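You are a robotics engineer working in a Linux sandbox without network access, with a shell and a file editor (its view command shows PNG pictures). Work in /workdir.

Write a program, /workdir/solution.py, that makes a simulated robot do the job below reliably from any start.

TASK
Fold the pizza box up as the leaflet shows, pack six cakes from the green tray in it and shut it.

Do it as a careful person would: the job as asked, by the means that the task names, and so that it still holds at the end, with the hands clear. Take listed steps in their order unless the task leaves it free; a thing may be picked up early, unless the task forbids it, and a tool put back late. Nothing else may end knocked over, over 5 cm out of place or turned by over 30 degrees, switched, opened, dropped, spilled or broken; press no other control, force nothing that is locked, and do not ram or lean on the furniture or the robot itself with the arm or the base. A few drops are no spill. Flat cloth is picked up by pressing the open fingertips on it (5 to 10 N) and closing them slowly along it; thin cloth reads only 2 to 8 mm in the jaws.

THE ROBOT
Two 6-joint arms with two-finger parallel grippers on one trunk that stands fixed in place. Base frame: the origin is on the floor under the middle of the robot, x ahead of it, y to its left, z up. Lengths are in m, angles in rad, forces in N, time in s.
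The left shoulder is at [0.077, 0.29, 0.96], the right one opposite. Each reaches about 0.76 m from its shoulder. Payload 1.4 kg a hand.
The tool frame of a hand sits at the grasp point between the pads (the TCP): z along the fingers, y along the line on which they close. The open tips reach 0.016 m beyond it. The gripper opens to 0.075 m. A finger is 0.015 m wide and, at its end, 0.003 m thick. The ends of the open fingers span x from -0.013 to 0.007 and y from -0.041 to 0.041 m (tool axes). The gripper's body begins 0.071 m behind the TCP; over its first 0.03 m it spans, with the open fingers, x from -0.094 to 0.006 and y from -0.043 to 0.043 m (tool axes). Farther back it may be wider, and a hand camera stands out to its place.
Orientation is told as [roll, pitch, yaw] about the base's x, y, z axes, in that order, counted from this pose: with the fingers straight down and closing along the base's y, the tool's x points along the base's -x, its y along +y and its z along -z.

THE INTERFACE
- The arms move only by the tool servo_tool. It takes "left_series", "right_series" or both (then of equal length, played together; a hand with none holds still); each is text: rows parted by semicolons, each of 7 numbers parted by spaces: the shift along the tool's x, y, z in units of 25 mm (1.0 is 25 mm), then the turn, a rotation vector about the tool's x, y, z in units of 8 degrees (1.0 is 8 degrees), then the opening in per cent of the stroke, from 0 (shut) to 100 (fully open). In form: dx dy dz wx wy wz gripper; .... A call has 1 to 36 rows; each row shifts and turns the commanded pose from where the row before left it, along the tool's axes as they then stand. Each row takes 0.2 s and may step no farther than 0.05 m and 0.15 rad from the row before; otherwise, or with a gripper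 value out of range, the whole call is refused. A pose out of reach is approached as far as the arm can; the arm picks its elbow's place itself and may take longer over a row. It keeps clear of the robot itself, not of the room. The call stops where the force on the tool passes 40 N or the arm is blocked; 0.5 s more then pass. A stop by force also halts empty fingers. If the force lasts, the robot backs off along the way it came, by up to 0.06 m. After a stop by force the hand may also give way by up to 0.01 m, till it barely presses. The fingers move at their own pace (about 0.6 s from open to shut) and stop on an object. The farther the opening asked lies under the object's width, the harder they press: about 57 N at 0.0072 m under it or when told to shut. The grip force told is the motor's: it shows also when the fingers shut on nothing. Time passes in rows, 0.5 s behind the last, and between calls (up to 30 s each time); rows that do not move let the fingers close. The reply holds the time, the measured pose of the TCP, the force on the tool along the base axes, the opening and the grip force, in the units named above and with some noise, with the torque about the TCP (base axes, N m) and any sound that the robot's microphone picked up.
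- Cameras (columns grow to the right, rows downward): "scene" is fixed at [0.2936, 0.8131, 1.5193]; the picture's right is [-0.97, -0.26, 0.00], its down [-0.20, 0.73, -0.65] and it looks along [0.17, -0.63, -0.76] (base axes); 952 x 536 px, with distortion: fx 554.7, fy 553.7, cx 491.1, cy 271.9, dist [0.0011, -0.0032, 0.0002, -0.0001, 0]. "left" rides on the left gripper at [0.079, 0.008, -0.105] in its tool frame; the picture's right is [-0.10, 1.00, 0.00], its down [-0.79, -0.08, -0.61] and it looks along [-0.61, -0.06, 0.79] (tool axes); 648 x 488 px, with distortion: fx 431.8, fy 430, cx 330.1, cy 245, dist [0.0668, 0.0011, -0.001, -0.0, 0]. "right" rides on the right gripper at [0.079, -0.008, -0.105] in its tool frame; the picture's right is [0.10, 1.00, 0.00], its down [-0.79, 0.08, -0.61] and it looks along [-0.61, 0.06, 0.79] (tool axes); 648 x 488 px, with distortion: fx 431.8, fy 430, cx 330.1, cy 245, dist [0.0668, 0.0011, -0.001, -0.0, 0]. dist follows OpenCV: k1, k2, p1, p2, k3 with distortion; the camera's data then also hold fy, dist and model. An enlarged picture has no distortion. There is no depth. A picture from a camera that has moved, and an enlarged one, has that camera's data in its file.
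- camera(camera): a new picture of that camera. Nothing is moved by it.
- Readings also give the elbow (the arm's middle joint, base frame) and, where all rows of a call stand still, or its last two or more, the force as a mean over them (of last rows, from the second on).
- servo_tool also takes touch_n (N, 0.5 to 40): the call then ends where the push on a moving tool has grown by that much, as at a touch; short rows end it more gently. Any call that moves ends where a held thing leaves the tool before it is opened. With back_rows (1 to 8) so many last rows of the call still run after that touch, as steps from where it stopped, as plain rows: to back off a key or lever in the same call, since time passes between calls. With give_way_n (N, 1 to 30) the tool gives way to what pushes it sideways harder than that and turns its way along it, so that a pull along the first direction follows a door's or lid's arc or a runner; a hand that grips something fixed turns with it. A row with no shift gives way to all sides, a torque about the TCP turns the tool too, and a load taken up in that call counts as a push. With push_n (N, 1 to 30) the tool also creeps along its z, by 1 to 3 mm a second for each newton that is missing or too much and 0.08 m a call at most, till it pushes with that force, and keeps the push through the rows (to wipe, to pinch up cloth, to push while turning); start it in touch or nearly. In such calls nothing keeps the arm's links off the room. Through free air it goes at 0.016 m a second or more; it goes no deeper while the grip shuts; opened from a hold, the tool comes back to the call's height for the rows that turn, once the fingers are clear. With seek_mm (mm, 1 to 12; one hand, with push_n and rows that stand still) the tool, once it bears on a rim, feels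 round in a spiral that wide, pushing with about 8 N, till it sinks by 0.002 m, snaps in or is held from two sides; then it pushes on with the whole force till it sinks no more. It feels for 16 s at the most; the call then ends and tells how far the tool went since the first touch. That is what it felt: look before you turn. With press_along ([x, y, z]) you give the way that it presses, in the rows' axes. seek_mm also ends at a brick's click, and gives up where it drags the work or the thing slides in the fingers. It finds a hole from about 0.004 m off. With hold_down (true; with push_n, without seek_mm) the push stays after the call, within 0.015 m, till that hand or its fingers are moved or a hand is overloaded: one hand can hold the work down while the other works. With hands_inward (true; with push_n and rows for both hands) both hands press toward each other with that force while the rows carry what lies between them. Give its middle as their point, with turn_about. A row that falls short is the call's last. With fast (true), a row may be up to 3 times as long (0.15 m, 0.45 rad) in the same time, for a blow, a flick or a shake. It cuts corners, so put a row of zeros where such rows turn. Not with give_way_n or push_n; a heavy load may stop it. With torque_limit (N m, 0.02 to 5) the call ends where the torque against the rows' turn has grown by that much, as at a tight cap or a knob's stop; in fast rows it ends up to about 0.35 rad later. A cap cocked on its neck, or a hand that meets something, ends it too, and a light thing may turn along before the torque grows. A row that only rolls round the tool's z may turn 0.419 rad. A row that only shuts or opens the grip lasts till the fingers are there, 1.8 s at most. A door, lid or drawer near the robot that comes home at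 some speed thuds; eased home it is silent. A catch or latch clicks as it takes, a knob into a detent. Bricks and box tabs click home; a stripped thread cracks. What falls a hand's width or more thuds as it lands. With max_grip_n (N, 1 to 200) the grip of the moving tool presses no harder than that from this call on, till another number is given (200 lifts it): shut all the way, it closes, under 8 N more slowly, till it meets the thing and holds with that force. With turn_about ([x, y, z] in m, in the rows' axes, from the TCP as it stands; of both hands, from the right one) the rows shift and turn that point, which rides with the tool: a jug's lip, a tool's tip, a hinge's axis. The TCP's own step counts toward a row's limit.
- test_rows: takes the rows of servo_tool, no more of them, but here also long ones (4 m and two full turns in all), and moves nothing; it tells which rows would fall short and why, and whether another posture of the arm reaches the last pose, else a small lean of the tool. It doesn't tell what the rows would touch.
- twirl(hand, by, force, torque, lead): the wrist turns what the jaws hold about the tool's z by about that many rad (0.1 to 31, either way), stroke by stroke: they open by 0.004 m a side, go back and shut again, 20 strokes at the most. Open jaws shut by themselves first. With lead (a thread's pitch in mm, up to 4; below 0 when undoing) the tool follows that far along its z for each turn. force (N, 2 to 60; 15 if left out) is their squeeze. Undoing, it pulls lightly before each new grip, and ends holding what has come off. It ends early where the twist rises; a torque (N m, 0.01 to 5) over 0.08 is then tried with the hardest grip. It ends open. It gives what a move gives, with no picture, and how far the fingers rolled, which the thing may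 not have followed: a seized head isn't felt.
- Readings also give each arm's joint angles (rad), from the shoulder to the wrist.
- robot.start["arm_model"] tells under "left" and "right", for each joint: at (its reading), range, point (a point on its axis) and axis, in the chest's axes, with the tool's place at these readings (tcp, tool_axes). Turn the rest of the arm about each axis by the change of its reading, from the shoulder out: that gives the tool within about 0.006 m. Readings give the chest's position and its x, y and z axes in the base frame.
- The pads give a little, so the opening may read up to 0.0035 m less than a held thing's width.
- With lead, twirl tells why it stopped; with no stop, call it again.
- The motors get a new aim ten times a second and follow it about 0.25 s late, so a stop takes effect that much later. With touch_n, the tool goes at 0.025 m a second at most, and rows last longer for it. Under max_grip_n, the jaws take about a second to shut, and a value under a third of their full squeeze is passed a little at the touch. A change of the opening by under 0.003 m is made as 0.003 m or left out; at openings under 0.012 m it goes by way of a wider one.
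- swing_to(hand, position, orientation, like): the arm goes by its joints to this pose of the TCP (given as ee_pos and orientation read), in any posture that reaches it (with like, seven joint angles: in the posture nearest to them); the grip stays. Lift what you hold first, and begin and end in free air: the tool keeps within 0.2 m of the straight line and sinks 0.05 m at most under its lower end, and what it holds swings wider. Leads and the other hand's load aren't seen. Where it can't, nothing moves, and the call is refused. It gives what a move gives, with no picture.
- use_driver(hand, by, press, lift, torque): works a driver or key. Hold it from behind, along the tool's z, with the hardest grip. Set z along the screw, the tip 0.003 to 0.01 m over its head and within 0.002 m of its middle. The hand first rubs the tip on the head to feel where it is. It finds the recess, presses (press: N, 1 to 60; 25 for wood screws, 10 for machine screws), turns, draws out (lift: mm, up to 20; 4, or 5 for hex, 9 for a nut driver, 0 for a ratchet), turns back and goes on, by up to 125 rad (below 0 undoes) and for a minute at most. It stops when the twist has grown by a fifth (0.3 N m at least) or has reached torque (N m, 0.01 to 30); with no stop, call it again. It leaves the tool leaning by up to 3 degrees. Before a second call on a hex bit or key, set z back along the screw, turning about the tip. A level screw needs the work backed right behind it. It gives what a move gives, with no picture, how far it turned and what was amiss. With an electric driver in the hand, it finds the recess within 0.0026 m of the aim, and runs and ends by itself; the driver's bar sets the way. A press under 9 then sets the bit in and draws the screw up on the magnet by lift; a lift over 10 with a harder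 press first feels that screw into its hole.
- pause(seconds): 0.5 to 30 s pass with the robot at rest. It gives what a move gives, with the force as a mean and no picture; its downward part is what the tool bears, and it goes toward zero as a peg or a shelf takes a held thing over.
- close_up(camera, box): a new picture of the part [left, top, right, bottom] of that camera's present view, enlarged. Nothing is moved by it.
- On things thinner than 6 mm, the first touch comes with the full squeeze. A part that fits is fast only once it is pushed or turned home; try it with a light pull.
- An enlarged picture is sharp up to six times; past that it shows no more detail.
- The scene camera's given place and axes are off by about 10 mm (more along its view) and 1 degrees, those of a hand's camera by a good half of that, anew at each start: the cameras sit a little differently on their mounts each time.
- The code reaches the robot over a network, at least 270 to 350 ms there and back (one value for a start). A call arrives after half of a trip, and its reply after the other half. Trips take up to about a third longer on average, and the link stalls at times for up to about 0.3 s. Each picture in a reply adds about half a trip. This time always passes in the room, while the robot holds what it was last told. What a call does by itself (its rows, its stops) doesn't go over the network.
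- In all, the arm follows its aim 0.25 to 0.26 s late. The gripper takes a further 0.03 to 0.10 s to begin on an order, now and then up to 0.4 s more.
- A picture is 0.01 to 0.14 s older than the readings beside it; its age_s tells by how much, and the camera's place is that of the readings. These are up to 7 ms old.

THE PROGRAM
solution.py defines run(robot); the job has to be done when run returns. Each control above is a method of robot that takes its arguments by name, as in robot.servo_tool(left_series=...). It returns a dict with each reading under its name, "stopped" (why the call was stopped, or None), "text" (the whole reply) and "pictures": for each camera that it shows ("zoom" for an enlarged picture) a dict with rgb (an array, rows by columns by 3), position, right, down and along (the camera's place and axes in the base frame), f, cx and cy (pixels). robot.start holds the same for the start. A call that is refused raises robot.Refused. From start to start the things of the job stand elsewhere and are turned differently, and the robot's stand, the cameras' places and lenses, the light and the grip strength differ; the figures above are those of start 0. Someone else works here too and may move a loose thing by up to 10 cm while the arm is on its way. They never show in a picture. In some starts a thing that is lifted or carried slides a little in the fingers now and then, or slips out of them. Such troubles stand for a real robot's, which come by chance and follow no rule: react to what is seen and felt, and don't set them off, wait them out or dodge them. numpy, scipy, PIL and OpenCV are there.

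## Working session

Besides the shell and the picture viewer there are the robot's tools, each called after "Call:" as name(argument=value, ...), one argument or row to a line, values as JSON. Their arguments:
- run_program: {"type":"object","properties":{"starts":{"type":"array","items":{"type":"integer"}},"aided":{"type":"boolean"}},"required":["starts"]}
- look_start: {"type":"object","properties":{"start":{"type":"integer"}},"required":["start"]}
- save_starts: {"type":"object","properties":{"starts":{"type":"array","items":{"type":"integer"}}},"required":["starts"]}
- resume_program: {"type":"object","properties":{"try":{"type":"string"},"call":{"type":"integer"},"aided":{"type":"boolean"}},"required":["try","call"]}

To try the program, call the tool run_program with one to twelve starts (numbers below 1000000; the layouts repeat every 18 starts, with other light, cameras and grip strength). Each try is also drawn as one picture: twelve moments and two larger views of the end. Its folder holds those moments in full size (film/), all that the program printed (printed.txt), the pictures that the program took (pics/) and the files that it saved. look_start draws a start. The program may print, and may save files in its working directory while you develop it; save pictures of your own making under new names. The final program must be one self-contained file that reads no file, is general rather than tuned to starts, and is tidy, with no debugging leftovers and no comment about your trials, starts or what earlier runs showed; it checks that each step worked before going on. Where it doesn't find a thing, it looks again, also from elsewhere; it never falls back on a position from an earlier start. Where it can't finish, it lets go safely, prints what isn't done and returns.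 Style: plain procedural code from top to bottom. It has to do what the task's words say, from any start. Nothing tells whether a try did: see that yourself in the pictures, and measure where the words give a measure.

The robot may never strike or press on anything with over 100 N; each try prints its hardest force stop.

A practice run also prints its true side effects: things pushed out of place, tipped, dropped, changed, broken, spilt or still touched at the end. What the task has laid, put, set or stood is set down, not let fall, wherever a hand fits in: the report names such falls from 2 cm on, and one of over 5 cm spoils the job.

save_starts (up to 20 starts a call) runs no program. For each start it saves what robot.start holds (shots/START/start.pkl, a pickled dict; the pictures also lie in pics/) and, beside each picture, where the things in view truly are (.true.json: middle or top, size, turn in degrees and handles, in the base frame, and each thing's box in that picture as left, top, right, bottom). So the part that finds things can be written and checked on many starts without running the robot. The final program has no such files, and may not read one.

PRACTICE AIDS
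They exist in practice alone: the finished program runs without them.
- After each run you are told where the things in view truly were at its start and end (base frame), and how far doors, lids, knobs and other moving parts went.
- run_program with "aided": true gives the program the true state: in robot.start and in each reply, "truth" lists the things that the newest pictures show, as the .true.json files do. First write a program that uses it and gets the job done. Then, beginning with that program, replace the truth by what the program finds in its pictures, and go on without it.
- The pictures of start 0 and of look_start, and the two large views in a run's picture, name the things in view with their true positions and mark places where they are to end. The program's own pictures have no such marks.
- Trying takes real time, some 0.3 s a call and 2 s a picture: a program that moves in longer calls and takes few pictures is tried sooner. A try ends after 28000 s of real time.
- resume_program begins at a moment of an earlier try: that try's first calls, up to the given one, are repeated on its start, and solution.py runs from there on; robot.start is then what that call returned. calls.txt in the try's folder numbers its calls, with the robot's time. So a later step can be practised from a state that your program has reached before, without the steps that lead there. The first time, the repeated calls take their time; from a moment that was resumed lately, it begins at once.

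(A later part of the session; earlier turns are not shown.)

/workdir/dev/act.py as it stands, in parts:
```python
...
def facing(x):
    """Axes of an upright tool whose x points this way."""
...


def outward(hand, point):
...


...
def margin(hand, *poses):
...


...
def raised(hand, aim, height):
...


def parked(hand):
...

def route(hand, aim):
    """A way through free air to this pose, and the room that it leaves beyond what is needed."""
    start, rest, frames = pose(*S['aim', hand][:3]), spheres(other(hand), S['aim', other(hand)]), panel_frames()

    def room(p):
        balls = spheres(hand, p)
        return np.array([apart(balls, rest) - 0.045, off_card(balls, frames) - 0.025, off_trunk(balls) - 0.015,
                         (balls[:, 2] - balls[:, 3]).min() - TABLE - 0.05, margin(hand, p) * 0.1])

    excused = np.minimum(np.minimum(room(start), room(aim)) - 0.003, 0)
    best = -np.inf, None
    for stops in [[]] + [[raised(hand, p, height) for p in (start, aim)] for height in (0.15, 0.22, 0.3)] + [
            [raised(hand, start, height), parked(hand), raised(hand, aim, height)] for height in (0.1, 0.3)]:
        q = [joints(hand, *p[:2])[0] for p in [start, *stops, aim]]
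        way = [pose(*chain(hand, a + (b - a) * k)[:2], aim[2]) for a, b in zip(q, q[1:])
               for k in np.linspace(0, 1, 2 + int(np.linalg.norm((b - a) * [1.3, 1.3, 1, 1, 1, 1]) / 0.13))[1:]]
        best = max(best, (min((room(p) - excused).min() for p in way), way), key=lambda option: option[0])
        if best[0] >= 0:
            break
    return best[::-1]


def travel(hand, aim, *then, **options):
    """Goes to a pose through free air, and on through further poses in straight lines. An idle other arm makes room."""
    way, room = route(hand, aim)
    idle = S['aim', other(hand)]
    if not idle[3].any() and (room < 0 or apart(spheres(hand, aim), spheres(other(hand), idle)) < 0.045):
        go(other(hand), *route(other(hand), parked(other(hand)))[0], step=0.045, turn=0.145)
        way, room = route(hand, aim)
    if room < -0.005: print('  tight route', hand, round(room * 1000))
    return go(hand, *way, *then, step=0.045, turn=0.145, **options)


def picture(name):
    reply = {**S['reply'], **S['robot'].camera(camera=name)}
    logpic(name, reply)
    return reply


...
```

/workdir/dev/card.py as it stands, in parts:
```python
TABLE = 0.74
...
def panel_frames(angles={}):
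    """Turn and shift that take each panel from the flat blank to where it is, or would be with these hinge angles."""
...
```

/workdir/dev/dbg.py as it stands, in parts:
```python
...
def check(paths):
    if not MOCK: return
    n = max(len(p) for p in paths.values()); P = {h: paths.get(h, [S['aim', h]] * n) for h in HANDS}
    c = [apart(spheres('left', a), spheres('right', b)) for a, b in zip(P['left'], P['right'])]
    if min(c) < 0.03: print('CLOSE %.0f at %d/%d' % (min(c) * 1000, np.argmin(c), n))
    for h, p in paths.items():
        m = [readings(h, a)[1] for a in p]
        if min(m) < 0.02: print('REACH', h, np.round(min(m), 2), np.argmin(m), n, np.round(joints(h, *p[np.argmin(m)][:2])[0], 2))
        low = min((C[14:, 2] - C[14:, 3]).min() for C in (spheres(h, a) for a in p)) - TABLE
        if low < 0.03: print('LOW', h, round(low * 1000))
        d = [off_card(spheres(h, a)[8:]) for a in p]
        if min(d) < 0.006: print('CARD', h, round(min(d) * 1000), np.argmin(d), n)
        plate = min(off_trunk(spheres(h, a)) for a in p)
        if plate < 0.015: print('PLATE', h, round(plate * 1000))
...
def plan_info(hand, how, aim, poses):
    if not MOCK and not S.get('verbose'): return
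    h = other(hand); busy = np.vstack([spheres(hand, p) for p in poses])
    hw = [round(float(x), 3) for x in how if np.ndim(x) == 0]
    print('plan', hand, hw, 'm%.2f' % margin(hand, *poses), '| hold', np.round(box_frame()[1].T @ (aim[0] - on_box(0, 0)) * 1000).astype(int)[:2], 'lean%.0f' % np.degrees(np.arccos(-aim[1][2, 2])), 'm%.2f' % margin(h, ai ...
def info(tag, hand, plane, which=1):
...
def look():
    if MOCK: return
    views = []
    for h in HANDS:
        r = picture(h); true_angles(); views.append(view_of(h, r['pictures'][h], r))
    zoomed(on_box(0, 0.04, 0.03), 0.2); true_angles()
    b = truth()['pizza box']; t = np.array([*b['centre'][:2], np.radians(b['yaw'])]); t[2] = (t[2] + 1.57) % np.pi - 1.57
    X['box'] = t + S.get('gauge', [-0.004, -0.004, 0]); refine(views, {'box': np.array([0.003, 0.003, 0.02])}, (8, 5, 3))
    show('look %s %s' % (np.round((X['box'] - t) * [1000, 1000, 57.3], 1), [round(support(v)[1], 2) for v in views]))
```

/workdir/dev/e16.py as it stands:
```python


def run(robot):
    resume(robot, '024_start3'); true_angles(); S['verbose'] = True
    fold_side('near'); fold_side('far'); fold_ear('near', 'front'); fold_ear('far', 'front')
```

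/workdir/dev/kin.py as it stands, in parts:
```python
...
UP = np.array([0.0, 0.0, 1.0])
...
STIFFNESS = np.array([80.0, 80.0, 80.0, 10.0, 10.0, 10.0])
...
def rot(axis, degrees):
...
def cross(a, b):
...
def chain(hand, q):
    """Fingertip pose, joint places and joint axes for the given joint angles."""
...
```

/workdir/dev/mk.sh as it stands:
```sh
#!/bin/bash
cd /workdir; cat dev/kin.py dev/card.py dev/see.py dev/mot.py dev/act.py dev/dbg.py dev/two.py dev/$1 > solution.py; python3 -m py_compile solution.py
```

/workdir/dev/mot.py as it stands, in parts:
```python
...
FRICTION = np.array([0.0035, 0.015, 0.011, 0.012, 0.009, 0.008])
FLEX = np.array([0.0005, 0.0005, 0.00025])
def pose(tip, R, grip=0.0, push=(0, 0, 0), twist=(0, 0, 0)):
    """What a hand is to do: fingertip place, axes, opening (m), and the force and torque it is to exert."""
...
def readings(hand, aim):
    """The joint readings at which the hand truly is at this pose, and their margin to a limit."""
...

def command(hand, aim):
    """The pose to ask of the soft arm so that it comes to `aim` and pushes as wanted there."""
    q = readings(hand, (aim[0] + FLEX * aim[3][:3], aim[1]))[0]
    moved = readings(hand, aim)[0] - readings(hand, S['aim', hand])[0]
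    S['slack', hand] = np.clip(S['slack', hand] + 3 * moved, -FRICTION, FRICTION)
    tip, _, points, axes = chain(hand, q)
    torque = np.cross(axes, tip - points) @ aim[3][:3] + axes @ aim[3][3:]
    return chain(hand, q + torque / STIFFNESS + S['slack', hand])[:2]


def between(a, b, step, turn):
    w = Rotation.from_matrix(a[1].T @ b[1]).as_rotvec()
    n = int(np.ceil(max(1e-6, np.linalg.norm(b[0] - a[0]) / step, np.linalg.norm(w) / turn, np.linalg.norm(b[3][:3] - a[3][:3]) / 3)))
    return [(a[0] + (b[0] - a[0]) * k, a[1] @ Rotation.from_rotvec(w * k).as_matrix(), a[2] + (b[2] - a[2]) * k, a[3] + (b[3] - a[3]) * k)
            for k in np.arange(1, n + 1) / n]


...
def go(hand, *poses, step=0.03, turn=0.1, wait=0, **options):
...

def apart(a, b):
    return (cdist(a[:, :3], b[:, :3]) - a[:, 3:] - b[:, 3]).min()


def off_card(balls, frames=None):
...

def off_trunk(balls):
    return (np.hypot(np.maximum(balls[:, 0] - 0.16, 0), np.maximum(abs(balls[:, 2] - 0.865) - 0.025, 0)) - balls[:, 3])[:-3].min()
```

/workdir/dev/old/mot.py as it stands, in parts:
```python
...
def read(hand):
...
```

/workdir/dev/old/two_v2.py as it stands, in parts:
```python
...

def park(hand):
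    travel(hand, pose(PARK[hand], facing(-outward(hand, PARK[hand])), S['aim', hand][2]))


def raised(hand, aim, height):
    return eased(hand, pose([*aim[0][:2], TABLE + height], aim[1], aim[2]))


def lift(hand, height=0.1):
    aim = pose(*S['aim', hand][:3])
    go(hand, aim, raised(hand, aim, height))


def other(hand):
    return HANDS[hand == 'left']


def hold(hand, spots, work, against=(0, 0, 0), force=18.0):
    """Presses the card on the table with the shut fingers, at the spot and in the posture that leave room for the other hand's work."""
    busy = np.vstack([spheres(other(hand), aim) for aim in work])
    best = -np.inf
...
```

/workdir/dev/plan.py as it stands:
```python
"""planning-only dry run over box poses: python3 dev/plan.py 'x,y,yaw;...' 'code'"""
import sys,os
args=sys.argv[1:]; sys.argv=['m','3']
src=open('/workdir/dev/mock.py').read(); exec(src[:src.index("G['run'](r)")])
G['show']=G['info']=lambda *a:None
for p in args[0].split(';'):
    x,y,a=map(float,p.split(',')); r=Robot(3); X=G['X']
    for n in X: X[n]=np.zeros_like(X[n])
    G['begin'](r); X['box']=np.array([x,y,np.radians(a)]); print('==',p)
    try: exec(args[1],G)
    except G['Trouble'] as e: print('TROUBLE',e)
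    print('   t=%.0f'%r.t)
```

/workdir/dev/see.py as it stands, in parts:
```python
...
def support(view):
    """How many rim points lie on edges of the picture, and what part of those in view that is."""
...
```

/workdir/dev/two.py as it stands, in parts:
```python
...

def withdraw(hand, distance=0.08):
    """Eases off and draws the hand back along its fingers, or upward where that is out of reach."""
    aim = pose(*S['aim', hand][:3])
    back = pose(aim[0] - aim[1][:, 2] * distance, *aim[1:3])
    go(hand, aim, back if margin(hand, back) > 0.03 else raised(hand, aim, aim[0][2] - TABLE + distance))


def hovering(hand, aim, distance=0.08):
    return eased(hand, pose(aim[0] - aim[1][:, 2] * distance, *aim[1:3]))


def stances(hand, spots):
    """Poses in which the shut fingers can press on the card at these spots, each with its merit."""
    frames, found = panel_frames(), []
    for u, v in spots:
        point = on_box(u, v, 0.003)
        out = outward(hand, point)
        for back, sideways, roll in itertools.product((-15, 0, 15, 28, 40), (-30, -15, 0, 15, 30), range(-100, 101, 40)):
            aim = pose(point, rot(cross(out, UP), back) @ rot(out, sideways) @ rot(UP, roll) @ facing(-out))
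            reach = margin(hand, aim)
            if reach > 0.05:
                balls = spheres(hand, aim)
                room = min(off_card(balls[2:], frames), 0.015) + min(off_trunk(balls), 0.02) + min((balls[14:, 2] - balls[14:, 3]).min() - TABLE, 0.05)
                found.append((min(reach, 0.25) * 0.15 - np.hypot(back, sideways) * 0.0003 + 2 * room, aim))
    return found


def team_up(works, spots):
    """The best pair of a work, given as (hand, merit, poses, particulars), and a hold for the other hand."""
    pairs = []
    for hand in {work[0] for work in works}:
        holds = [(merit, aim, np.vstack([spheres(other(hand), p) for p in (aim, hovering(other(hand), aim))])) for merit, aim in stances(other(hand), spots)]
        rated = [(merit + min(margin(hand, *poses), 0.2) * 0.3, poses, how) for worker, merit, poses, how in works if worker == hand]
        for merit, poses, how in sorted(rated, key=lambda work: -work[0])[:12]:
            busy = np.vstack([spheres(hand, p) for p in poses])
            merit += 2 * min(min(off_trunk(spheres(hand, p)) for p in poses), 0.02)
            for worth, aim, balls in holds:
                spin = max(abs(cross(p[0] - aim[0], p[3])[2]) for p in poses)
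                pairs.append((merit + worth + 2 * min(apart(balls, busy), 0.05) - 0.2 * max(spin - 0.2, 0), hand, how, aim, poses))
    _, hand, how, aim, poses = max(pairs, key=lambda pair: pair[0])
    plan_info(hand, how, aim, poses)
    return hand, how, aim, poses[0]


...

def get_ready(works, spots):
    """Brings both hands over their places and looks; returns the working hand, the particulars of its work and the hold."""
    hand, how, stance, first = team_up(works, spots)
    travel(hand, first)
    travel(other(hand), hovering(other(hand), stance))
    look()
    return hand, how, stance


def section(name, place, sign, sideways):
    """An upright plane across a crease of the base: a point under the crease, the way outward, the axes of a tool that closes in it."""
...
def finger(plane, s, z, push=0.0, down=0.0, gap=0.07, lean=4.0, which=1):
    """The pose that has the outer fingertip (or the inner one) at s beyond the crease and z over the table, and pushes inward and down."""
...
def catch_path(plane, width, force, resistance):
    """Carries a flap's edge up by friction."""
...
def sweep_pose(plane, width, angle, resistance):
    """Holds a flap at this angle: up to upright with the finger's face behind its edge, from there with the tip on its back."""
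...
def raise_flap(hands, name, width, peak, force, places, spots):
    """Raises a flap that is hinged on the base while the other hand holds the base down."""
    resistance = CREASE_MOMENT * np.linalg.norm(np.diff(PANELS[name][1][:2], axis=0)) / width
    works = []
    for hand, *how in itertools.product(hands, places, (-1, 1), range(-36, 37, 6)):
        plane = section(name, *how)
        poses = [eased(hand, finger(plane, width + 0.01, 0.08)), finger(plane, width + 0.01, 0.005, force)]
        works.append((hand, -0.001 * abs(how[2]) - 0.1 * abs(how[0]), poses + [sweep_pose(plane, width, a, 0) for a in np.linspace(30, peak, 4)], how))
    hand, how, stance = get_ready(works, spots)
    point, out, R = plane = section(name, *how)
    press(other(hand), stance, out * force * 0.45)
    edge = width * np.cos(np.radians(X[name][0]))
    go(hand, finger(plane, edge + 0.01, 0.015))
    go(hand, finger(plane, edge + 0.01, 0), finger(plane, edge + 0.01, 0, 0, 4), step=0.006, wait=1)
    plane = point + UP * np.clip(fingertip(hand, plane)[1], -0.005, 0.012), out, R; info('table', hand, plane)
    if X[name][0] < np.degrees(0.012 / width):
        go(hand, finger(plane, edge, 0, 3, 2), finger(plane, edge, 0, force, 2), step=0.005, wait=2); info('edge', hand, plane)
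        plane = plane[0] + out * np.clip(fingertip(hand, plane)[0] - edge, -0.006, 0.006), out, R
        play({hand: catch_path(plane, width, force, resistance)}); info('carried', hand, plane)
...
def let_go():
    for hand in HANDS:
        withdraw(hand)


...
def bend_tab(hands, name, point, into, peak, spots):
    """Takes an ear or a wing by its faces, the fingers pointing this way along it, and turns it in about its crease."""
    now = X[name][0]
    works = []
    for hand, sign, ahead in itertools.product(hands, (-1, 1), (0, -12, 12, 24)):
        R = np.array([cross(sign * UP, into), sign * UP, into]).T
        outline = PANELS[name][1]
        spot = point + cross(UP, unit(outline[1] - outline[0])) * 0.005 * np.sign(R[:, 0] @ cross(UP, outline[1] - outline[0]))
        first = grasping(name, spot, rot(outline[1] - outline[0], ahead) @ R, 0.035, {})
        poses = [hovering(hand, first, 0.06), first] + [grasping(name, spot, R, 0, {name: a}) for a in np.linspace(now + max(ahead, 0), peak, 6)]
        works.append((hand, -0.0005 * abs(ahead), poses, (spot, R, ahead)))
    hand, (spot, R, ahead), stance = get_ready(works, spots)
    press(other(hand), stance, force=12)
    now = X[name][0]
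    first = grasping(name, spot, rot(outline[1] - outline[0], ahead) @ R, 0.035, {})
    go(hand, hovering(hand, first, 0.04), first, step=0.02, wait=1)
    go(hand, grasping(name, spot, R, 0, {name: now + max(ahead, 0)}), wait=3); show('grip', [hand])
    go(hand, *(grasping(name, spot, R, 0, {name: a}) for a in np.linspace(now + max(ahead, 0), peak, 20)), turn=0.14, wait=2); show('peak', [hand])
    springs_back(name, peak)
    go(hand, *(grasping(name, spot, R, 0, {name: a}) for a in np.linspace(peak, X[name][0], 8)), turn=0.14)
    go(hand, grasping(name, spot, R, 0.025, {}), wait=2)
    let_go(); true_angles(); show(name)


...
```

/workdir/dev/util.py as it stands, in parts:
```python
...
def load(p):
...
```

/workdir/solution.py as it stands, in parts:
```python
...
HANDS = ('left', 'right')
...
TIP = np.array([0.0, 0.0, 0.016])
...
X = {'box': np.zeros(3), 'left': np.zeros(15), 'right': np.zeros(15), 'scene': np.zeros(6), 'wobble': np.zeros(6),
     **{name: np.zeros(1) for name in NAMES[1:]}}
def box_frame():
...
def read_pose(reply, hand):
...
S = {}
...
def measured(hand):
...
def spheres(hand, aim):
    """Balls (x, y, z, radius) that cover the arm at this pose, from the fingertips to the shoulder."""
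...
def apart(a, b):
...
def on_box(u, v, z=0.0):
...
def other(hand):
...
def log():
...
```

Call:
resume_program(
  try="024_start3",
  call=47,
  aided=true,
)

```text
start 3: the program crashed; ended at 159 s after 12 calls; force stops 0; side effects: cake box is still touched; picture: runs/035_start3/film.png
truly, at the start (base frame, m): pizza box middle [0.435, 0.186, 0.741], turned 6.0 degrees; cake middle [0.452, -0.251, 0.758], turned -1.0 degrees; pizza box inside top [0.435, 0.188, 0.743], turned 6.0 degrees; cake middle [0.454, -0.173, 0.758], turned -1.0 degrees; cake middle [0.376, -0.093, 0.758], turned -1.0 degrees; cake middle [0.374, -0.171, 0.758], turned -1.0 degrees; cake middle [0.372, -0.249, 0.758], turned -1.0 degrees; cake middle [0.456, -0.095, 0.758], turned -1.0 degrees; green tray middle [0.414, -0.172, 0.747], turned -1.0 degrees; pizza box left front ear middle [0.32, 0.066, 0.741], turned to -0.0 degrees (shut 90.0, open 0.0); pizza box left side middle [0.308, 0.173, 0.741], turned to 0.0 degrees (shut 90.0, open 0.0); pizza box front wall middle [0.446, 0.08, 0.741], turned to -0.0 degrees (shut 90.0, open 0.0); pizza box wall top middle [0.449, 0.051, 0.741], turned to -0.0 degrees (shut 90.0, open 0.0); pizza box left back ear middle [0.297, 0.279, 0.741], turned to 0.0 degrees (shut 90.0, open 0.0); pizza box inner wall middle [0.452, 0.023, 0.741], turned to -0.0 degrees (shut 90.0, open 0.0); pizza box back wall middle [0.424, 0.293, 0.741], turned to -0.0 degrees (shut 90.0, open 0.0)
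truly, at the end (base frame, m): pizza box middle [0.417, 0.233, 0.742], turned 7.0 degrees; pizza box inside top [0.417, 0.235, 0.743], turned 7.0 degrees; pizza box left front ear middle [0.304, 0.111, 0.742], turned to 0.2 degrees (shut 90.0, open 0.0); pizza box left side middle [0.291, 0.218, 0.742], turned to 1.3 degrees (shut 90.0, open 0.0); pizza box right side middle [0.543, 0.249, 0.742], turned to 0.4 degrees (shut 90.0, open 0.0); pizza box front wall middle [0.43, 0.127, 0.742], turned to 0.1 degrees (shut 90.0, open 0.0); pizza box right front ear middle [0.556, 0.142, 0.742], turned to 0.2 degrees (shut 90.0, open 0.0); pizza box wall top middle [0.433, 0.098, 0.742], turned to -0.0 degrees (shut 90.0, open 0.0); pizza box inner wall middle [0.437, 0.07, 0.742], turned to -0.0 degrees (shut 90.0, open 0.0); pizza box back wall middle [0.404, 0.34, 0.742], turned to -0.0 degrees (shut 90.0, open 0.0); pizza box right back ear middle [0.53, 0.355, 0.742], turned to 0.3 degrees (shut 90.0, open 0.0); pizza box left back ear middle [0.278, 0.324, 0.742], turned to 0.3 degrees (shut 90.0, open 0.0); pizza box leaflet middle [0.732, 0.211, 0.873], turned -91.0 degrees; pizza box lid middle [0.391, 0.441, 0.741], turned to 0.0 degrees (shut 90.0, open 0.0); pizza box right lid wing middle [0.507, 0.458, 0.742], turned to 0.0 degrees (shut 90.0, open 0.0); pizza box left lid wing middle [0.275, 0.43, 0.742], turned to 0.1 degrees (shut 90.0, open 0.0)
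truly, parts that move: pizza box left front ear turns from 90 (shut) to 0 (open) degrees: -0 at the start, -0 to 0.2 on the way, 0.2 at the end; pizza box left side turns from 90 (shut) to 0 (open) degrees: 0 at the start, 0 to 1.3 on the way, 1.3 at the end; pizza box front wall turns from 90 (shut) to 0 (open) degrees: -0 at the start, -0 to 0.1 on the way, 0.1 at the end; pizza box wall top turns from 90 (shut) to 0 (open) degrees: -0 at the start, -0 to -0 on the way, -0 at the end; pizza box left back ear turns from 90 (shut) to 0 (open) degrees: 0 at the start, 0 to 0.3 on the way, 0.3 at the end; pizza box inner wall turns from 90 (shut) to 0 (open) degrees: -0 at the start, -0 to -0 on the way, -0 at the end; pizza box back wall turns from 90 (shut) to 0 (open) degrees: -0 at the start, -0 to -0 on the way, -0 at the end; pizza box left lid wing turns from 90 (shut) to 0 (open) degrees: 0.1 at the start, 0.1 to 0.1 on the way, 0.1 at the end
resumed 128.9 129.3
  >> taken
plan right [-0.045, -1.0, -30.0] m0.34 | hold [ 60 -30] lean15 m0.33 apart52 card18
look [-4.3 -5.1 -0.3] [np.float64(0.88), np.float64(0.44)] t=144 box [0.417, 0.234] 7.0/0 
table [64  0] F[1 8] t=154 box [0.417, 0.234] 7.0/0 
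edge [49  0] F[13  4] t=156 box [0.416, 0.234] 7.0/0 
  >> right hand out of reach, approached as far as the arm can: row 7 (row 7: the arm would meet the other arm; short by 0.004 m and 0.0 rad) stopped in row 8 (right hand): the arm was blocked (hand on something outside); the commanded pose is now the measured one
Traceback (most recent call last):
  File "solution.py", line 912, in run
    fold_side('near'); fold_side('far'); fold_ear('near', 'front'); fold_ear('far', 'front')
    ~~~~~~~~~^^^^^^^^
  File "solution.py", line 867, in fold_side
    done = raise_flap(HANDS, where + ' side', 0.0509, 142, 11, (-0.045, -0.015, 0.015), [(sign * u, v) for u in (0.02, 0.06) for v in (-0.06, -0.03, 0)])
  File "solution.py", line 834, in raise_flap
    play({hand: catch_path(plane, width, force, resistance)}); info('carried', hand, plane)
    ~~~~^^^^^^^^^^^^^^^^^^^^^^^^^^^^^^^^^^^^^^^^^^^^^^^^^^^^^
  File "solution.py", line 434, in play
    log()
    ~~~^^
  File "solution.py", line 616, in log
    LOG.append(({k: v for k, v in r.items() if k != 'pictures'}, *state())); dump(); raise SystemError('stopped')
                                                                                     ^^^^^^^^^^^^^^^^^^^^^^^^^^^^
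SystemError: stopped
```

```bash
cd /workdir; cat > /tmp/t.py <<'EOF'
import sys,pickle,glob
exec(open('/workdir/solution.py').read())
for run,hand in (('034','left'),('035','right')):
    D=pickle.load(open(glob.glob('/workdir/runs/%s*'%run)[0]+'/log.pkl','rb'))
    for r,St,Xs in D['LOG'][-11 if run=='035' else -19:][:11]:
        S.update(St); X.update(Xs); S['reply']=r
        out=''
        for h in (hand,other(hand)):
            a,A=S['sent',h]; b,B=read_pose(r,h)
            out+=' | %s off %.0f (tcp %.0f) %.2f F%s'%(h,np.linalg.norm(a-b)*1000,np.linalg.norm(a-A@TIP-b+B@TIP)*1000,np.linalg.norm(Rotation.from_matrix(A.T@B).as_rotvec()),np.round(S['aim',h][3][:3]))
        sp=lambda h,p: spheres(h,(*p,0.07 if h==hand else 0))
        p,R=measured(hand)
        print(r['time'],out,'apart cmd %.0f meas %.0f'%(apart(*[sp(h,S['sent',h]) for h in HANDS])*1000,apart(*[sp(h,read_pose(r,h)) for h in HANDS])*1000), np.round(box_frame()[1].T@(p-on_box(0,0))*1000))
print(D['LOG'][-1][0]['text'])
EOF
python3 /tmp/t.py
```

```text
129.3  | left off 1 (tcp 1) 0.02 F[0. 0. 0.] | right off 6 (tcp 6) 0.01 F[0. 0. 0.] apart cmd 280 meas 278 [-29.   6. 158.]
133.3  | left off 2 (tcp 3) 0.02 F[0. 0. 0.] | right off 5 (tcp 5) 0.01 F[0. 0. 0.] apart cmd 407 meas 401 [119. 118. 139.]
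135.4  | left off 7 (tcp 7) 0.01 F[0. 0. 0.] | right off 5 (tcp 5) 0.01 F[0. 0. 0.] apart cmd 308 meas 303 [128. -21.  65.]
141.5  | left off 7 (tcp 7) 0.01 F[0. 0. 0.] | right off 10 (tcp 10) 0.02 F[0. 0. 0.] apart cmd 97 meas 99 [128. -22.  65.]
144.1  | left off 7 (tcp 7) 0.01 F[0. 0. 0.] | right off 82 (tcp 80) 0.18 F[  5.   1. -12.] apart cmd 97 meas 92 [128. -22.  65.]
149.4  | left off 96 (tcp 91) 0.36 F[-11.  -1.  -2.] | right off 82 (tcp 80) 0.18 F[  5.   1. -12.] apart cmd 51 meas 84 [113. -23.   1.]
151.1  | left off 96 (tcp 90) 0.36 F[-11.  -1.   1.] | right off 82 (tcp 80) 0.18 F[  5.   1. -12.] apart cmd 47 meas 83 [112. -23.   3.]
152.8  | left off 98 (tcp 92) 0.37 F[-11.  -1.   2.] | right off 82 (tcp 80) 0.18 F[  5.   1. -12.] apart cmd 45 meas 83 [111. -22.  10.]
154.4  | left off 98 (tcp 92) 0.37 F[-11.  -1.   0.] | right off 83 (tcp 80) 0.18 F[  5.   1. -12.] apart cmd 44 meas 83 [110. -21.  13.]
156.1  | left off 96 (tcp 91) 0.36 F[-10.  -1.  -1.] | right off 83 (tcp 80) 0.18 F[  5.   1. -12.] apart cmd 44 meas 83 [109. -19.  16.]
157.7  | left off 90 (tcp 85) 0.34 F[-9. -1. -2.] | right off 83 (tcp 80) 0.18 F[  5.   1. -12.] apart cmd 44 meas 82 [106. -18.  24.]
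129.3  | right off 6 (tcp 6) 0.01 F[0. 0. 0.] | left off 1 (tcp 1) 0.02 F[0. 0. 0.] apart cmd 287 meas 285 [-162. -415.  158.]
135.6  | right off 5 (tcp 5) 0.01 F[0. 0. 0.] | left off 9 (tcp 9) 0.02 F[0. 0. 0.] apart cmd 453 meas 454 [-163. -415.  158.]
139.0  | right off 5 (tcp 5) 0.01 F[0. 0. 0.] | left off 9 (tcp 9) 0.02 F[0. 0. 0.] apart cmd 153 meas 153 [-129.  -43.   83.]
143.9  | right off 6 (tcp 6) 0.01 F[0. 0. 0.] | left off 5 (tcp 5) 0.01 F[0. 0. 0.] apart cmd 55 meas 57 [-128.  -43.   84.]
147.1  | right off 5 (tcp 5) 0.01 F[0. 0. 0.] | left off 9 (tcp 9) 0.02 F[0. 0. 0.] apart cmd 48 meas 49 [-128.  -42.   84.]
150.1  | right off 5 (tcp 5) 0.01 F[0. 0. 0.] | left off 78 (tcp 77) 0.19 F[ -5.  -1. -18.] apart cmd 38 meas 46 [-128.  -42.   84.]
151.6  | right off 9 (tcp 9) 0.01 F[0. 0. 0.] | left off 78 (tcp 77) 0.19 F[ -5.  -1. -18.] apart cmd 68 meas 84 [-130.  -46.   17.]
153.7  | right off 39 (tcp 38) 0.08 F[ 0.  0. -4.] | left off 78 (tcp 77) 0.19 F[ -5.  -1. -18.] apart cmd 70 meas 91 [-131.  -47.    6.]
156.2  | right off 81 (tcp 77) 0.26 F[11.  1. -2.] | left off 78 (tcp 77) 0.19 F[ -5.  -1. -18.] apart cmd 24 meas 76 [-110.  -51.    6.]
158.9  | right off 95 (tcp 91) 0.23 F[ 8.  1. -3.] | left off 83 (tcp 82) 0.21 F[ -5.  -1. -18.] apart cmd 29 meas 83 [-123.  -52.    7.]
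time: 158.9
left_ee_pos: [0.4787, 0.2045, 0.759]
left_orientation: [0.239, -0.029, 1.45]
left_wrist_force: [0.3, 0.9, 0.6]
left_wrist_torque: [-0.03, -0.03, 0.02]
left_grip_width: 0.0
left_grip_force: 41.1
left_joint angles: [0.131, 1.061, 0.0, 1.136, 1.183, 1.597, 1.588]
left_elbow: [0.3081, 0.2668, 1.0891]
right_ee_pos: [0.3008, 0.1578, 0.7625]
right_orientation: [0.023, -0.504, 1.678]
right_wrist_force: [-0.8, -0.4, -0.2]
right_wrist_torque: [-0.03, 0.04, 0.01]
right_grip_width: 0.07
right_grip_force: 0.0
right_joint angles: [1.033, 0.941, 0.0, 1.358, 0.44, 1.258, -0.586]
right_elbow: [0.18, -0.0999, 1.116]
right hand out of reach, approached as far as the arm can: row 7 (row 7: the arm would meet the other arm; short by 0.004 m and 0.0 rad)
right joints allow a turn about the tool's z of: [2.618, -1.396]
chest position: [0.0001, 0.0002, 0.9599]
chest axes: [[1.0, 0.0, 0.0], [0.0, 1.0, 0.0], [0.0, 0.0, 1.0]]
stops so far: 1
stopped in row 8 (right hand): the arm was blocked (hand on something outside); the commanded pose is now the measured one
```

```bash
cd /workdir; python3 - <<'EOF'
s=open('/workdir/dev/mot.py').read()
a=s.index('def command'); b=s.index('def between')
s=s[:a]+'''def strained(hand, aim, slack=0.0):
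    """The pose to ask of the soft arm so that it comes to `aim` and pushes as wanted there."""
    q = readings(hand, (aim[0] + FLEX * aim[3][:3], aim[1]))[0]
    tip, _, points, axes = chain(hand, q)
    torque = np.cross(axes, tip - points) @ aim[3][:3] + axes @ aim[3][3:]
    return pose(*chain(hand, q + torque / STIFFNESS + slack)[:2], aim[2])


def command(hand, aim):
    moved = readings(hand, aim)[0] - readings(hand, S['aim', hand])[0]
    S['slack', hand] = np.clip(S['slack', hand] + 3 * moved, -FRICTION, FRICTION)
    return strained(hand, aim, S['slack', hand])[:2]


'''+s[b:]
open('/workdir/dev/mot.py','w').write(s)
s=open('/workdir/dev/two.py').read()
a=s.index('def stances'); b=s.index('def get_ready')
s=s[:a]+'''def pressing(hand, aim, against):
    """The pose with as hard a push on the table as the soft arm allows."""
    give = np.linalg.norm(strained(hand, pose(*aim[:3], -UP * 10))[0] - strained(hand, aim)[0])
    return pose(*aim[:3], against - UP * min(18.0, 1.0 / give))


def stances(hand, spots, against):
    """Poses in which the shut fingers can press on the card at these spots, each with its merit."""
    frames, found = panel_frames(), []
    for u, v in spots:
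        point = on_box(u, v, 0.003)
        out = outward(hand, point)
        for back, sideways, roll in itertools.product((-15, 0, 15, 28, 40), (-30, -15, 0, 15, 30), range(-100, 101, 40)):
            aim = pose(point, rot(cross(out, UP), back) @ rot(out, sideways) @ rot(UP, roll) @ facing(-out))
            reach = margin(hand, aim)
            if reach > 0.05:
                balls = spheres(hand, aim)
                room = min(off_card(balls[2:], frames), 0.015) + min(off_trunk(balls), 0.02) + min((balls[14:, 2] - balls[14:, 3]).min() - TABLE, 0.05)
                if room > 0.06:
                    found.append((min(reach, 0.25) * 0.15 - np.hypot(back, sideways) * 0.0003 + 2 * room, pressing(hand, aim, against)))
    return found


def team_up(works, spots, against):
    """The best pair of a work, given as (hand, merit, poses, particulars), and a hold for the other hand."""
    pairs = []
    for hand in {work[0] for work in works}:
        holder = other(hand)
        holds = [(merit, aim, spheres(holder, hovering(holder, aim)), spheres(holder, strained(holder, aim))) for merit, aim in stances(holder, spots, against)]
        rated = [(merit + min(margin(hand, *poses), 0.2) * 0.3, poses, how) for worker, merit, poses, how in works if worker == hand]
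        for merit, poses, how in sorted(rated, key=lambda work: -work[0])[:14]:
            waiting, busy = spheres(hand, poses[0]), np.vstack([spheres(hand, strained(hand, p)) for p in poses])
            merit += 2 * min(min(off_trunk(spheres(hand, p)) for p in poses), 0.02)
            for worth, aim, over, down in holds:
                spin = max(abs(cross(p[0] - aim[0], p[3])[2]) for p in poses)
                room = min(apart(over, waiting), apart(down, busy), 0.045)
                pairs.append((merit + worth + 3 * room - 0.2 * max(spin - 0.25, 0), hand, how, aim, poses))
    _, hand, how, aim, poses = max(pairs, key=lambda pair: pair[0])
    plan_info(hand, how, aim, poses)
    return hand, how, aim, poses[0]


def press(hand, aim):
    go(hand, pose(aim[0] - aim[1][:, 2] * 0.015, *aim[1:3]))
    return go(hand, pose(*aim[:3]), pose(*aim[:3], UP * aim[3][2] * 0.7), aim, step=0.006)


'''+s[b:]
s=s.replace("def get_ready(works, spots):","def get_ready(works, spots, against=np.zeros(3)):").replace("team_up(works, spots)\n","team_up(works, spots, against)\n")
s=s.replace("finger(plane, width + 0.01, 0.005, force)]","*catch_path(plane, width, force, resistance)[1::7]]")
s=s.replace("[sweep_pose(plane, width, a, 0) for a in np.linspace(30, peak, 4)]","[sweep_pose(plane, width, a, resistance) for a in np.linspace(70, peak, 3)]")
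s=s.replace('''    hand, how, stance = get_ready(works, spots)
    point, out, R = plane = section(name, *how)
    press(other(hand), stance, out * force * 0.45)''','''    hand, how, stance = get_ready(works, spots, plane[1] * force * 0.45)
    point, out, R = plane = section(name, *how)
    press(other(hand), stance)''')
s=s.replace("press(other(hand), stance, force=12)","press(other(hand), stance)")
s=s.replace("for u in (0.02, 0.06) for v in (-0.06, -0.03, 0)","for u in (0.055,) for v in (-0.06, -0.035, -0.01, 0.015)")
open('/workdir/dev/two.py','w').write(s)
s=open('/workdir/dev/dbg.py').read()
s=s.replace("busy = np.vstack([spheres(hand, p) for p in poses])","busy = np.vstack([spheres(hand, strained(hand, p)) for p in poses])").replace("(apart(spheres(h, aim), busy) * 1000)","(apart(spheres(h, strained(h, aim)), busy) * 1000)").replace("'card%.0f' % (off_card(spheres(h, aim)[2:]) * 1000))","'card%.0f' % (off_card(spheres(h, aim)[2:]) * 1000), 'F%.0f' % aim[3][2])")
s=s.replace("apart(spheres('left', a), spheres('right', b)) for","apart(spheres('left', strained('left', a)), spheres('right', strained('right', b))) for")
s=s.replace("[round(support(v)[1], 2) for v in views]","np.round([support(v)[1] for v in views], 2)")
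open('/workdir/dev/dbg.py','w').write(s)
EOF
sh dev/mk.sh e16.py; time python3 dev/plan.py '0.412,0.229,7;0.43,0.3,8;0.4,0.18,0;0.4,0.2,20;0.39,0.2,-10' "fold_side('near'); fold_side('far')"
```

```text
== 0.412,0.229,7
plan right [-0.045, -1.0, -24.0] m0.24 | hold [ 55 -35] lean40 m0.91 apart41 card13 F-18
plan left [-0.015, 1.0, -6.0] m0.27 | hold [-55 -35] lean31 m0.52 apart50 card12 F-12
PLATE right 3
PLATE right 14
PLATE right 4
   t=85
== 0.43,0.3,8
plan right [-0.045, -1.0, -36.0] m0.01 | hold [ 55 -35] lean33 m0.81 apart44 card13 F-18
plan left [-0.015, 1.0, -6.0] m0.10 | hold [-55 -35] lean40 m0.32 apart47 card7 F-9
   t=83
== 0.4,0.18,0
plan left [-0.015, -1.0, 12.0] m0.22 | hold [ 55 -35] lean31 m0.20 apart60 card13 F-12
plan left [-0.015, 1.0, 0.0] m0.22 | hold [-55 -35] lean31 m0.87 apart45 card14 F-13
PLATE right -13
PLATE right -3
PLATE right -13
   t=83
== 0.4,0.2,20
plan right [-0.045, -1.0, -18.0] m0.30 | hold [ 55 -35] lean40 m0.91 apart44 card13 F-18
plan left [0.015, 1.0, -18.0] m0.21 | hold [-55 -10] lean28 m0.64 apart45 card13 F-13
   t=88
== 0.39,0.2,-10
plan left [-0.045, -1.0, 0.0] m0.28 | hold [ 55 -60] lean31 m0.39 apart51 card13 F-13
PLATE left 15
PLATE left 15
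PLATE left 11
plan left [-0.015, 1.0, -6.0] m0.28 | hold [-55 -35] lean31 m0.73 apart48 card19 F-13
PLATE right -24
PLATE right -17
PLATE right 9
PLATE right -24
   t=82
real	0m22.291s
user	0m22.377s
sys	0m0.064s
```

```bash
cd /workdir; python3 - <<'EOF'
s=open('/workdir/dev/two.py').read()
s=s.replace('''                room = min(off_card(balls[2:], frames), 0.015) + min(off_trunk(balls), 0.02) + min((balls[14:, 2] - balls[14:, 3]).min() - TABLE, 0.05)
                if room > 0.06:
                    found.append((min(reach, 0.25) * 0.15 - np.hypot(back, sideways) * 0.0003 + 2 * room, pressing(hand, aim, against)))''',
'''                room = min(off_card(balls[2:], frames), 0.015) + min(off_trunk(balls, 0.1), 0.02) + min((balls[14:, 2] - balls[14:, 3]).min() - TABLE, 0.05)
                if room > 0.06:
                    aim = pressing(hand, aim, against)
                    found.append((min(reach, 0.25) * 0.15 - np.hypot(back, sideways) * 0.0002 + 2 * room - 0.003 * aim[3][2], aim))''')
s=s.replace("spheres(holder, hovering(holder, aim))","spheres(holder, raised(holder, aim, 0.075))").replace("travel(other(hand), hovering(other(hand), stance))","travel(other(hand), raised(other(hand), stance, 0.075))")
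s=s.replace("go(hand, pose(aim[0] - aim[1][:, 2] * 0.015, *aim[1:3]))","go(hand, raised(hand, aim, 0.018))")
s=s.replace("min(min(off_trunk(spheres(hand, p)) for p in poses), 0.02)","min(min(off_trunk(spheres(hand, p), 0.05) for p in poses), 0.02)")
a=s.index('def withdraw'); b=s.index('def hovering')
s=s[:a]+'''def lift(hand, height=0.075):
    aim = pose(*S['aim', hand][:3])
    go(hand, aim, raised(hand, aim, max(height, aim[0][2] - TABLE + 0.04)))


'''+s[b:]
s=s.replace('''    for hand in HANDS:
        withdraw(hand)''','''    for hand in sorted(HANDS, key=lambda hand: -S['aim', hand][3][2]):
        lift(hand)''')
open('/workdir/dev/two.py','w').write(s)
s=open('/workdir/dev/mot.py').read()
a=s.index('def off_trunk')
s=s[:a]+'''def off_trunk(balls, rise=0.0):
    """The room between the balls and the trunk's front plate, also while they rise by so much."""
    return (np.hypot(np.maximum(balls[:, 0] - 0.16, 0), np.maximum(abs(balls[:, 2] + rise / 2 - 0.865) - 0.025 - rise / 2, 0)) - balls[:, 3])[:-8].min()
'''
open('/workdir/dev/mot.py','w').write(s)
EOF
sh dev/mk.sh e16.py; time python3 dev/plan.py '0.412,0.229,7;0.43,0.3,8;0.4,0.18,0;0.39,0.2,-10' "fold_side('near'); fold_side('far')";  python3 dev/mock.py 3 46 | grep -v '^-'
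```

```text
== 0.412,0.229,7
plan right [-0.015, -1.0, -30.0] m0.23 | hold [55 15] lean30 m0.58 apart48 card15 F-18
plan left [-0.015, 1.0, -6.0] m0.27 | hold [-55 -35] lean31 m0.52 apart50 card12 F-12
   t=85
== 0.43,0.3,8
plan right [-0.045, -1.0, -36.0] m0.01 | hold [ 55 -35] lean30 m0.35 apart46 card11 F-18
plan left [-0.015, 1.0, -6.0] m0.10 | hold [-55 -35] lean40 m0.32 apart47 card7 F-9
   t=90
== 0.4,0.18,0
plan left [-0.015, -1.0, 12.0] m0.22 | hold [ 55 -35] lean31 m0.20 apart60 card13 F-12
plan left [-0.015, 1.0, 0.0] m0.22 | hold [-55 -35] lean31 m0.87 apart45 card14 F-13
   t=83
== 0.39,0.2,-10
plan left [-0.045, -1.0, 0.0] m0.28 | hold [ 55 -60] lean31 m0.39 apart51 card13 F-13
PLATE left 15
PLATE left 15
PLATE left 11
plan left [-0.015, 1.0, 0.0] m0.26 | hold [-55 -35] lean31 m0.30 apart50 card6 F-11
CARD right 6 2 8
CARD right 6 0 8
   t=82
resumed 128.9 128.9
plan right [-0.045, -1.0, -30.0] m0.34 | hold [ 55 -35] lean30 m0.40 apart43 card11 F-18
plan left [-0.015, 1.0, -6.0] m0.27 | hold [-55 -35] lean31 m0.45 apart46 card12 F-12
plan left [0.0] m0.67 | hold [  30 -170] lean40 m0.25 apart54 card13 F-15
plan left [0.0] m0.16 | hold [ -70 -170] lean15 m0.48 apart49 card16 F-18
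CLOSE 20 at 7/9
mock: time 280 calls 53 pics 0
real	0m17.045s
user	0m17.194s
sys	0m0.032s
```

```bash
cd /workdir; python3 - <<'EOF'
s=open('/workdir/dev/mot.py').read()
s=s.replace('''def apart(a, b):''','''def claimed(hand, aim):
    """The balls where the robot takes the arm to be when it is sent to this pose."""
    return spheres(hand, strained(hand, aim))


def apart(a, b):''')
open('/workdir/dev/mot.py','w').write(s)
s=open('/workdir/dev/act.py').read()
s=s.replace("spheres(other(hand), S['aim', other(hand)]), panel_frames()","claimed(other(hand), S['aim', other(hand)]), panel_frames()").replace("apart(balls, rest) - 0.045","apart(claimed(hand, p), rest) - 0.04").replace("apart(spheres(hand, aim), spheres(other(hand), idle)) < 0.045","apart(claimed(hand, aim), claimed(other(hand), idle)) < 0.035")
open('/workdir/dev/act.py','w').write(s)
s=open('/workdir/dev/two.py').read()
s=s.replace("spheres(holder, raised(holder, aim, 0.075)), spheres(holder, strained(holder, aim))","claimed(holder, raised(holder, aim, 0.075)), claimed(holder, aim)").replace("spheres(hand, poses[0]), np.vstack([spheres(hand, strained(hand, p)) for p in poses])","claimed(hand, poses[0]), np.vstack([claimed(hand, p) for p in poses])")
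open('/workdir/dev/two.py','w').write(s)
EOF
sh dev/mk.sh e16.py; python3 dev/mock.py 3 46
```

```text
resumed 128.9 128.9
plan right [-0.045, -1.0, -30.0] m0.34 | hold [ 55 -35] lean30 m0.40 apart43 card11 F-18
- table
- edge
- carried
- again
- reached 134
- reached 142
- near True
plan left [-0.015, 1.0, -6.0] m0.27 | hold [-55 -35] lean31 m0.45 apart46 card12 F-12
- table
- edge
- carried
- again
- reached 134
- reached 142
- far True
plan left [0.0] m0.67 | hold [  30 -170] lean40 m0.25 apart54 card13 F-15
- grip
- peak
- near front ear
plan left [0.0] m0.16 | hold [ -70 -170] lean15 m0.48 apart49 card16 F-18
- grip
- peak
CLOSE 20 at 7/9
- far front ear
mock: time 281 calls 53 pics 0
```

```bash
cd /workdir; python3 - <<'EOF'
s=open('/workdir/dev/two.py').read()
s=s.replace('''    go(hand, aim, raised(hand, aim, max(height, aim[0][2] - TABLE + 0.04)))''','''    above = raised(hand, aim, max(height, aim[0][2] - TABLE + 0.04))
    make_room(hand, above)
    go(hand, aim, above)''')
open('/workdir/dev/two.py','w').write(s)
s=open('/workdir/dev/act.py').read()
a=s.index('def travel'); b=s.index('def picture')
s=s[:a]+'''def park(hand):
    go(hand, *route(hand, parked(hand))[0], step=0.045, turn=0.145)


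def make_room(hand, aim, needed=False):
    """Parks the other arm if it is idle and in the way of this pose."""
    idle = S['aim', other(hand)]
    if not idle[3].any() and (needed or apart(claimed(hand, aim), claimed(other(hand), idle)) < 0.033):
        park(other(hand))


def travel(hand, aim, *then, **options):
    """Goes to a pose through free air, and on through further poses in straight lines."""
    make_room(hand, aim, route(hand, aim)[1] < 0)
    way, room = route(hand, aim)
    if room < -0.005: print('  tight route', hand, round(room * 1000))
    return go(hand, *way, *then, step=0.045, turn=0.145, **options)


'''+s[b:]
open('/workdir/dev/act.py','w').write(s)
EOF
sh dev/mk.sh e16.py; python3 dev/mock.py 3 46 | grep -v '^-'
```

```text
resumed 128.9 128.9
plan right [-0.045, -1.0, -30.0] m0.34 | hold [ 55 -35] lean30 m0.40 apart43 card11 F-18
plan left [-0.015, 1.0, -6.0] m0.27 | hold [-55 -35] lean31 m0.45 apart46 card12 F-12
plan left [0.0] m0.67 | hold [  30 -170] lean40 m0.25 apart54 card13 F-15
plan left [0.0] m0.16 | hold [ -70 -170] lean15 m0.48 apart49 card16 F-18
mock: time 286 calls 54 pics 0
```

Call:
resume_program(
  try="024_start3",
  call=47,
  aided=true,
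)

```text
start 3: the program ran to its end; ended at 357 s after 94 calls; force stops 0; side effects: none; picture: runs/036_start3/film.png
truly, at the start (base frame, m): pizza box middle [0.435, 0.186, 0.741], turned 6.0 degrees; cake middle [0.452, -0.251, 0.758], turned -1.0 degrees; pizza box inside top [0.435, 0.188, 0.743], turned 6.0 degrees; cake middle [0.454, -0.173, 0.758], turned -1.0 degrees; cake middle [0.376, -0.093, 0.758], turned -1.0 degrees; cake middle [0.374, -0.171, 0.758], turned -1.0 degrees; cake middle [0.372, -0.249, 0.758], turned -1.0 degrees; cake middle [0.456, -0.095, 0.758], turned -1.0 degrees; green tray middle [0.414, -0.172, 0.747], turned -1.0 degrees; pizza box left front ear middle [0.32, 0.066, 0.741], turned to -0.0 degrees (shut 90.0, open 0.0); pizza box left side middle [0.308, 0.173, 0.741], turned to 0.0 degrees (shut 90.0, open 0.0); pizza box front wall middle [0.446, 0.08, 0.741], turned to -0.0 degrees (shut 90.0, open 0.0); pizza box wall top middle [0.449, 0.051, 0.741], turned to -0.0 degrees (shut 90.0, open 0.0); pizza box left back ear middle [0.297, 0.279, 0.741], turned to 0.0 degrees (shut 90.0, open 0.0); pizza box inner wall middle [0.452, 0.023, 0.741], turned to -0.0 degrees (shut 90.0, open 0.0); pizza box back wall middle [0.424, 0.293, 0.741], turned to -0.0 degrees (shut 90.0, open 0.0)
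truly, at the end (base frame, m): pizza box middle [0.416, 0.236, 0.742], turned 8.0 degrees; pizza box inside top [0.416, 0.238, 0.743], turned 8.0 degrees; cake middle [0.456, -0.095, 0.758], turned -1.0 degrees; pizza box left front ear middle [0.35, 0.141, 0.774], turned to 77.7 degrees (shut 90.0, open 0.0); pizza box inner wall middle [0.44, 0.074, 0.742], turned to 0.7 degrees (shut 90.0, open 0.0); pizza box wall top middle [0.436, 0.102, 0.742], turned to 0.2 degrees (shut 90.0, open 0.0); pizza box front wall middle [0.432, 0.13, 0.742], turned to -1.2 degrees (shut 90.0, open 0.0); pizza box left side middle [0.31, 0.221, 0.767], turned to 75.8 degrees (shut 90.0, open 0.0); pizza box right front ear middle [0.509, 0.163, 0.774], turned to 73.2 degrees (shut 90.0, open 0.0); green tray middle [0.414, -0.172, 0.747], turned -1.0 degrees; pizza box right side middle [0.524, 0.252, 0.767], turned to 74.7 degrees (shut 90.0, open 0.0); pizza box left back ear middle [0.294, 0.326, 0.766], turned to -0.9 degrees (shut 90.0, open 0.0); pizza box back wall middle [0.401, 0.343, 0.741], turned to 0.3 degrees (shut 90.0, open 0.0); pizza box left lid wing middle [0.27, 0.43, 0.742], turned to 0.1 degrees (shut 90.0, open 0.0); pizza box lid flap middle [0.372, 0.54, 0.741], turned to -0.0 degrees (shut 90.0, open 0.0); pizza box right back ear middle [0.509, 0.358, 0.766], turned to -1.2 degrees (shut 90.0, open 0.0)
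truly, parts that move: pizza box left front ear turns from 90 (shut) to 0 (open) degrees: -0 at the start, -7 to 146.8 on the way, 77.7 at the end; pizza box left side turns from 90 (shut) to 0 (open) degrees: 0 at the start, 0 to 138.1 on the way, 75.8 at the end; pizza box front wall turns from 90 (shut) to 0 (open) degrees: -0 at the start, -2.6 to 0.8 on the way, -1.2 at the end; pizza box wall top turns from 90 (shut) to 0 (open) degrees: -0 at the start, -0.2 to 0.7 on the way, 0.2 at the end; pizza box left back ear turns from 90 (shut) to 0 (open) degrees: 0 at the start, -7 to 0.3 on the way, -0.9 at the end; pizza box inner wall turns from 90 (shut) to 0 (open) degrees: -0 at the start, -0 to 1.3 on the way, 0.7 at the end; pizza box back wall turns from 90 (shut) to 0 (open) degrees: -0 at the start, -1.3 to 0.7 on the way, 0.3 at the end; pizza box left lid wing turns from 90 (shut) to 0 (open) degrees: 0.1 at the start, 0.1 to 0.1 on the way, 0.1 at the end
t=197 box [0.417, 0.233] 7.0/0 NS=2
table [65  0] F[-1  9] t=206 box [0.416, 0.233] 7.0/0 NS=2
edge [49  0] F[12  4] t=209 box [0.416, 0.233] 7.0/0 NS=2
carried [44 24] F[9 0] t=214 box [0.417, 0.233] 7.0/0 NS=29
again [64  2] F[0 0] t=216 box [0.417, 0.233] 7.0/0 NS=10
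reached 138 [-31  31] F[5 5] t=222 box [0.417, 0.233] 7.0/0 NS=136 NFE=-2 NBE=-2
reached 140 [-31  30] F[6 4] t=224 box [0.417, 0.233] 7.0/0 NS=137 NFE=-5 NBE=-5
reached 140 [-32  30] F[2 5] t=225 box [0.417, 0.233] 7.0/0 NS=138 NFE=-7 NBE=-7
near True t=232 box [0.417, 0.233] 7.0/0 NFE=-1 NS=78 NBE=-1
plan left [-0.015, 1.0, -6.0] m0.28 | hold [-55 -35] lean31 m0.47 apart46 card16 F-12
look [-2.8 -3.7 -0.3] [0.87 0.89] t=244 box [0.417, 0.233] 7.0/0 NS=78 NFE=-1 NBE=-1
table [60  0] F[0 7] t=253 box [0.417, 0.233] 7.0/0 NS=78 NFE=-1 NBE=-1
edge [51  0] F[13  1] t=255 box [0.417, 0.234] 7.0/0 NS=78 NFE=-1 NBE=-1
carried [36 33] F[9 0] t=261 box [0.415, 0.236] 9.0/0 FS=40 NS=78 NFE=-1 NBE=-1
again [60  2] F[-1  1] t=263 box [0.415, 0.236] 9.0/0 FS=16 NS=78 NFE=-1 NBE=-1
reached 140 [-29  28] F[5 4] t=269 box [0.415, 0.236] 9.0/0 FS=135 NS=78 NFE=-1 FFE=-2 FBE=-2 NBE=-1
reached 140 [-29  28] F[4 4] t=270 box [0.415, 0.236] 9.0/0 FS=136 NS=78 NFE=-1 FFE=-2 FBE=-2 NBE=-1
reached 140 [-29  27] F[4 5] t=271 box [0.415, 0.236] 9.0/0 FS=136 NS=78 NFE=-1 FFE=-2 FBE=-2 NBE=-1
far True t=278 box [0.415, 0.236] 9.0/0 FS=77 NS=78 NFE=-1 FFE=-1 FBE=-1 NBE=-1
plan left [0.0] m0.63 | hold [  30 -170] lean40 m0.24 apart63 card13 F-15
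look [-5.3 -5.5 -0.7] [0.66 0.31] t=292 box [0.415, 0.236] 9.0/0 NFE=-1 FFE=-1 NS=78 FS=77 NBE=-1
grip t=302 box [0.415, 0.236] 9.0/0 NFE=-2 FFE=-1 NS=77 FS=77 NBE=-1 | [-107 -108   25] d[ 0  3 -2] r[ 0  0 -1] F[0 0 2] g2
peak t=307 box [0.415, 0.236] 9.0/2 NFE=147 NS=77 FW=1 FFE=-1 NBE=-1 BW=-1 FS=77 | [-89 -48  31] d[1 2 0] r[ 1 -1  0] F[ 1  0 -1] g2
near front ear t=315 box [0.415, 0.237] 9.0/0 NFE=78 NS=76 FFE=-1 NBE=-1 FS=77
plan left [0.0] m-0.09 | hold [ -70 -170] lean0 m0.41 apart49 card21 F-18
look [-1.7 -5.   0.3] [0.71 0.23] t=329 box [0.415, 0.237] 9.0/0 FFE=-1 NFE=78 FS=77 NS=76 FBE=-1 NBE=-1
grip t=339 box [0.415, 0.237] 9.0/0 FFE=-2 NFE=78 FS=78 NS=76 FBE=-1 NBE=-1 | [ 106 -120   24] d[-2  1 -2] r[ 0 -1  0] F[-2  1  0] g2
peak t=344 box [0.417, 0.236] 8.0/1 FFE=138 FS=79 IW=1 WT=1 NFE=78 FW=-3 FBE=-1 NS=76 BW=1 NBE=-1 | [ 83 -53  31] d[ -2 -11  -1] r[ 0 -3  7] F[ 4 -5  2] g2
far front ear t=357 box [0.416, 0.236] 8.0/0 NFE=78 IW=1 FW=-1 NS=76 FFE=73 FS=75 NBE=-1
```

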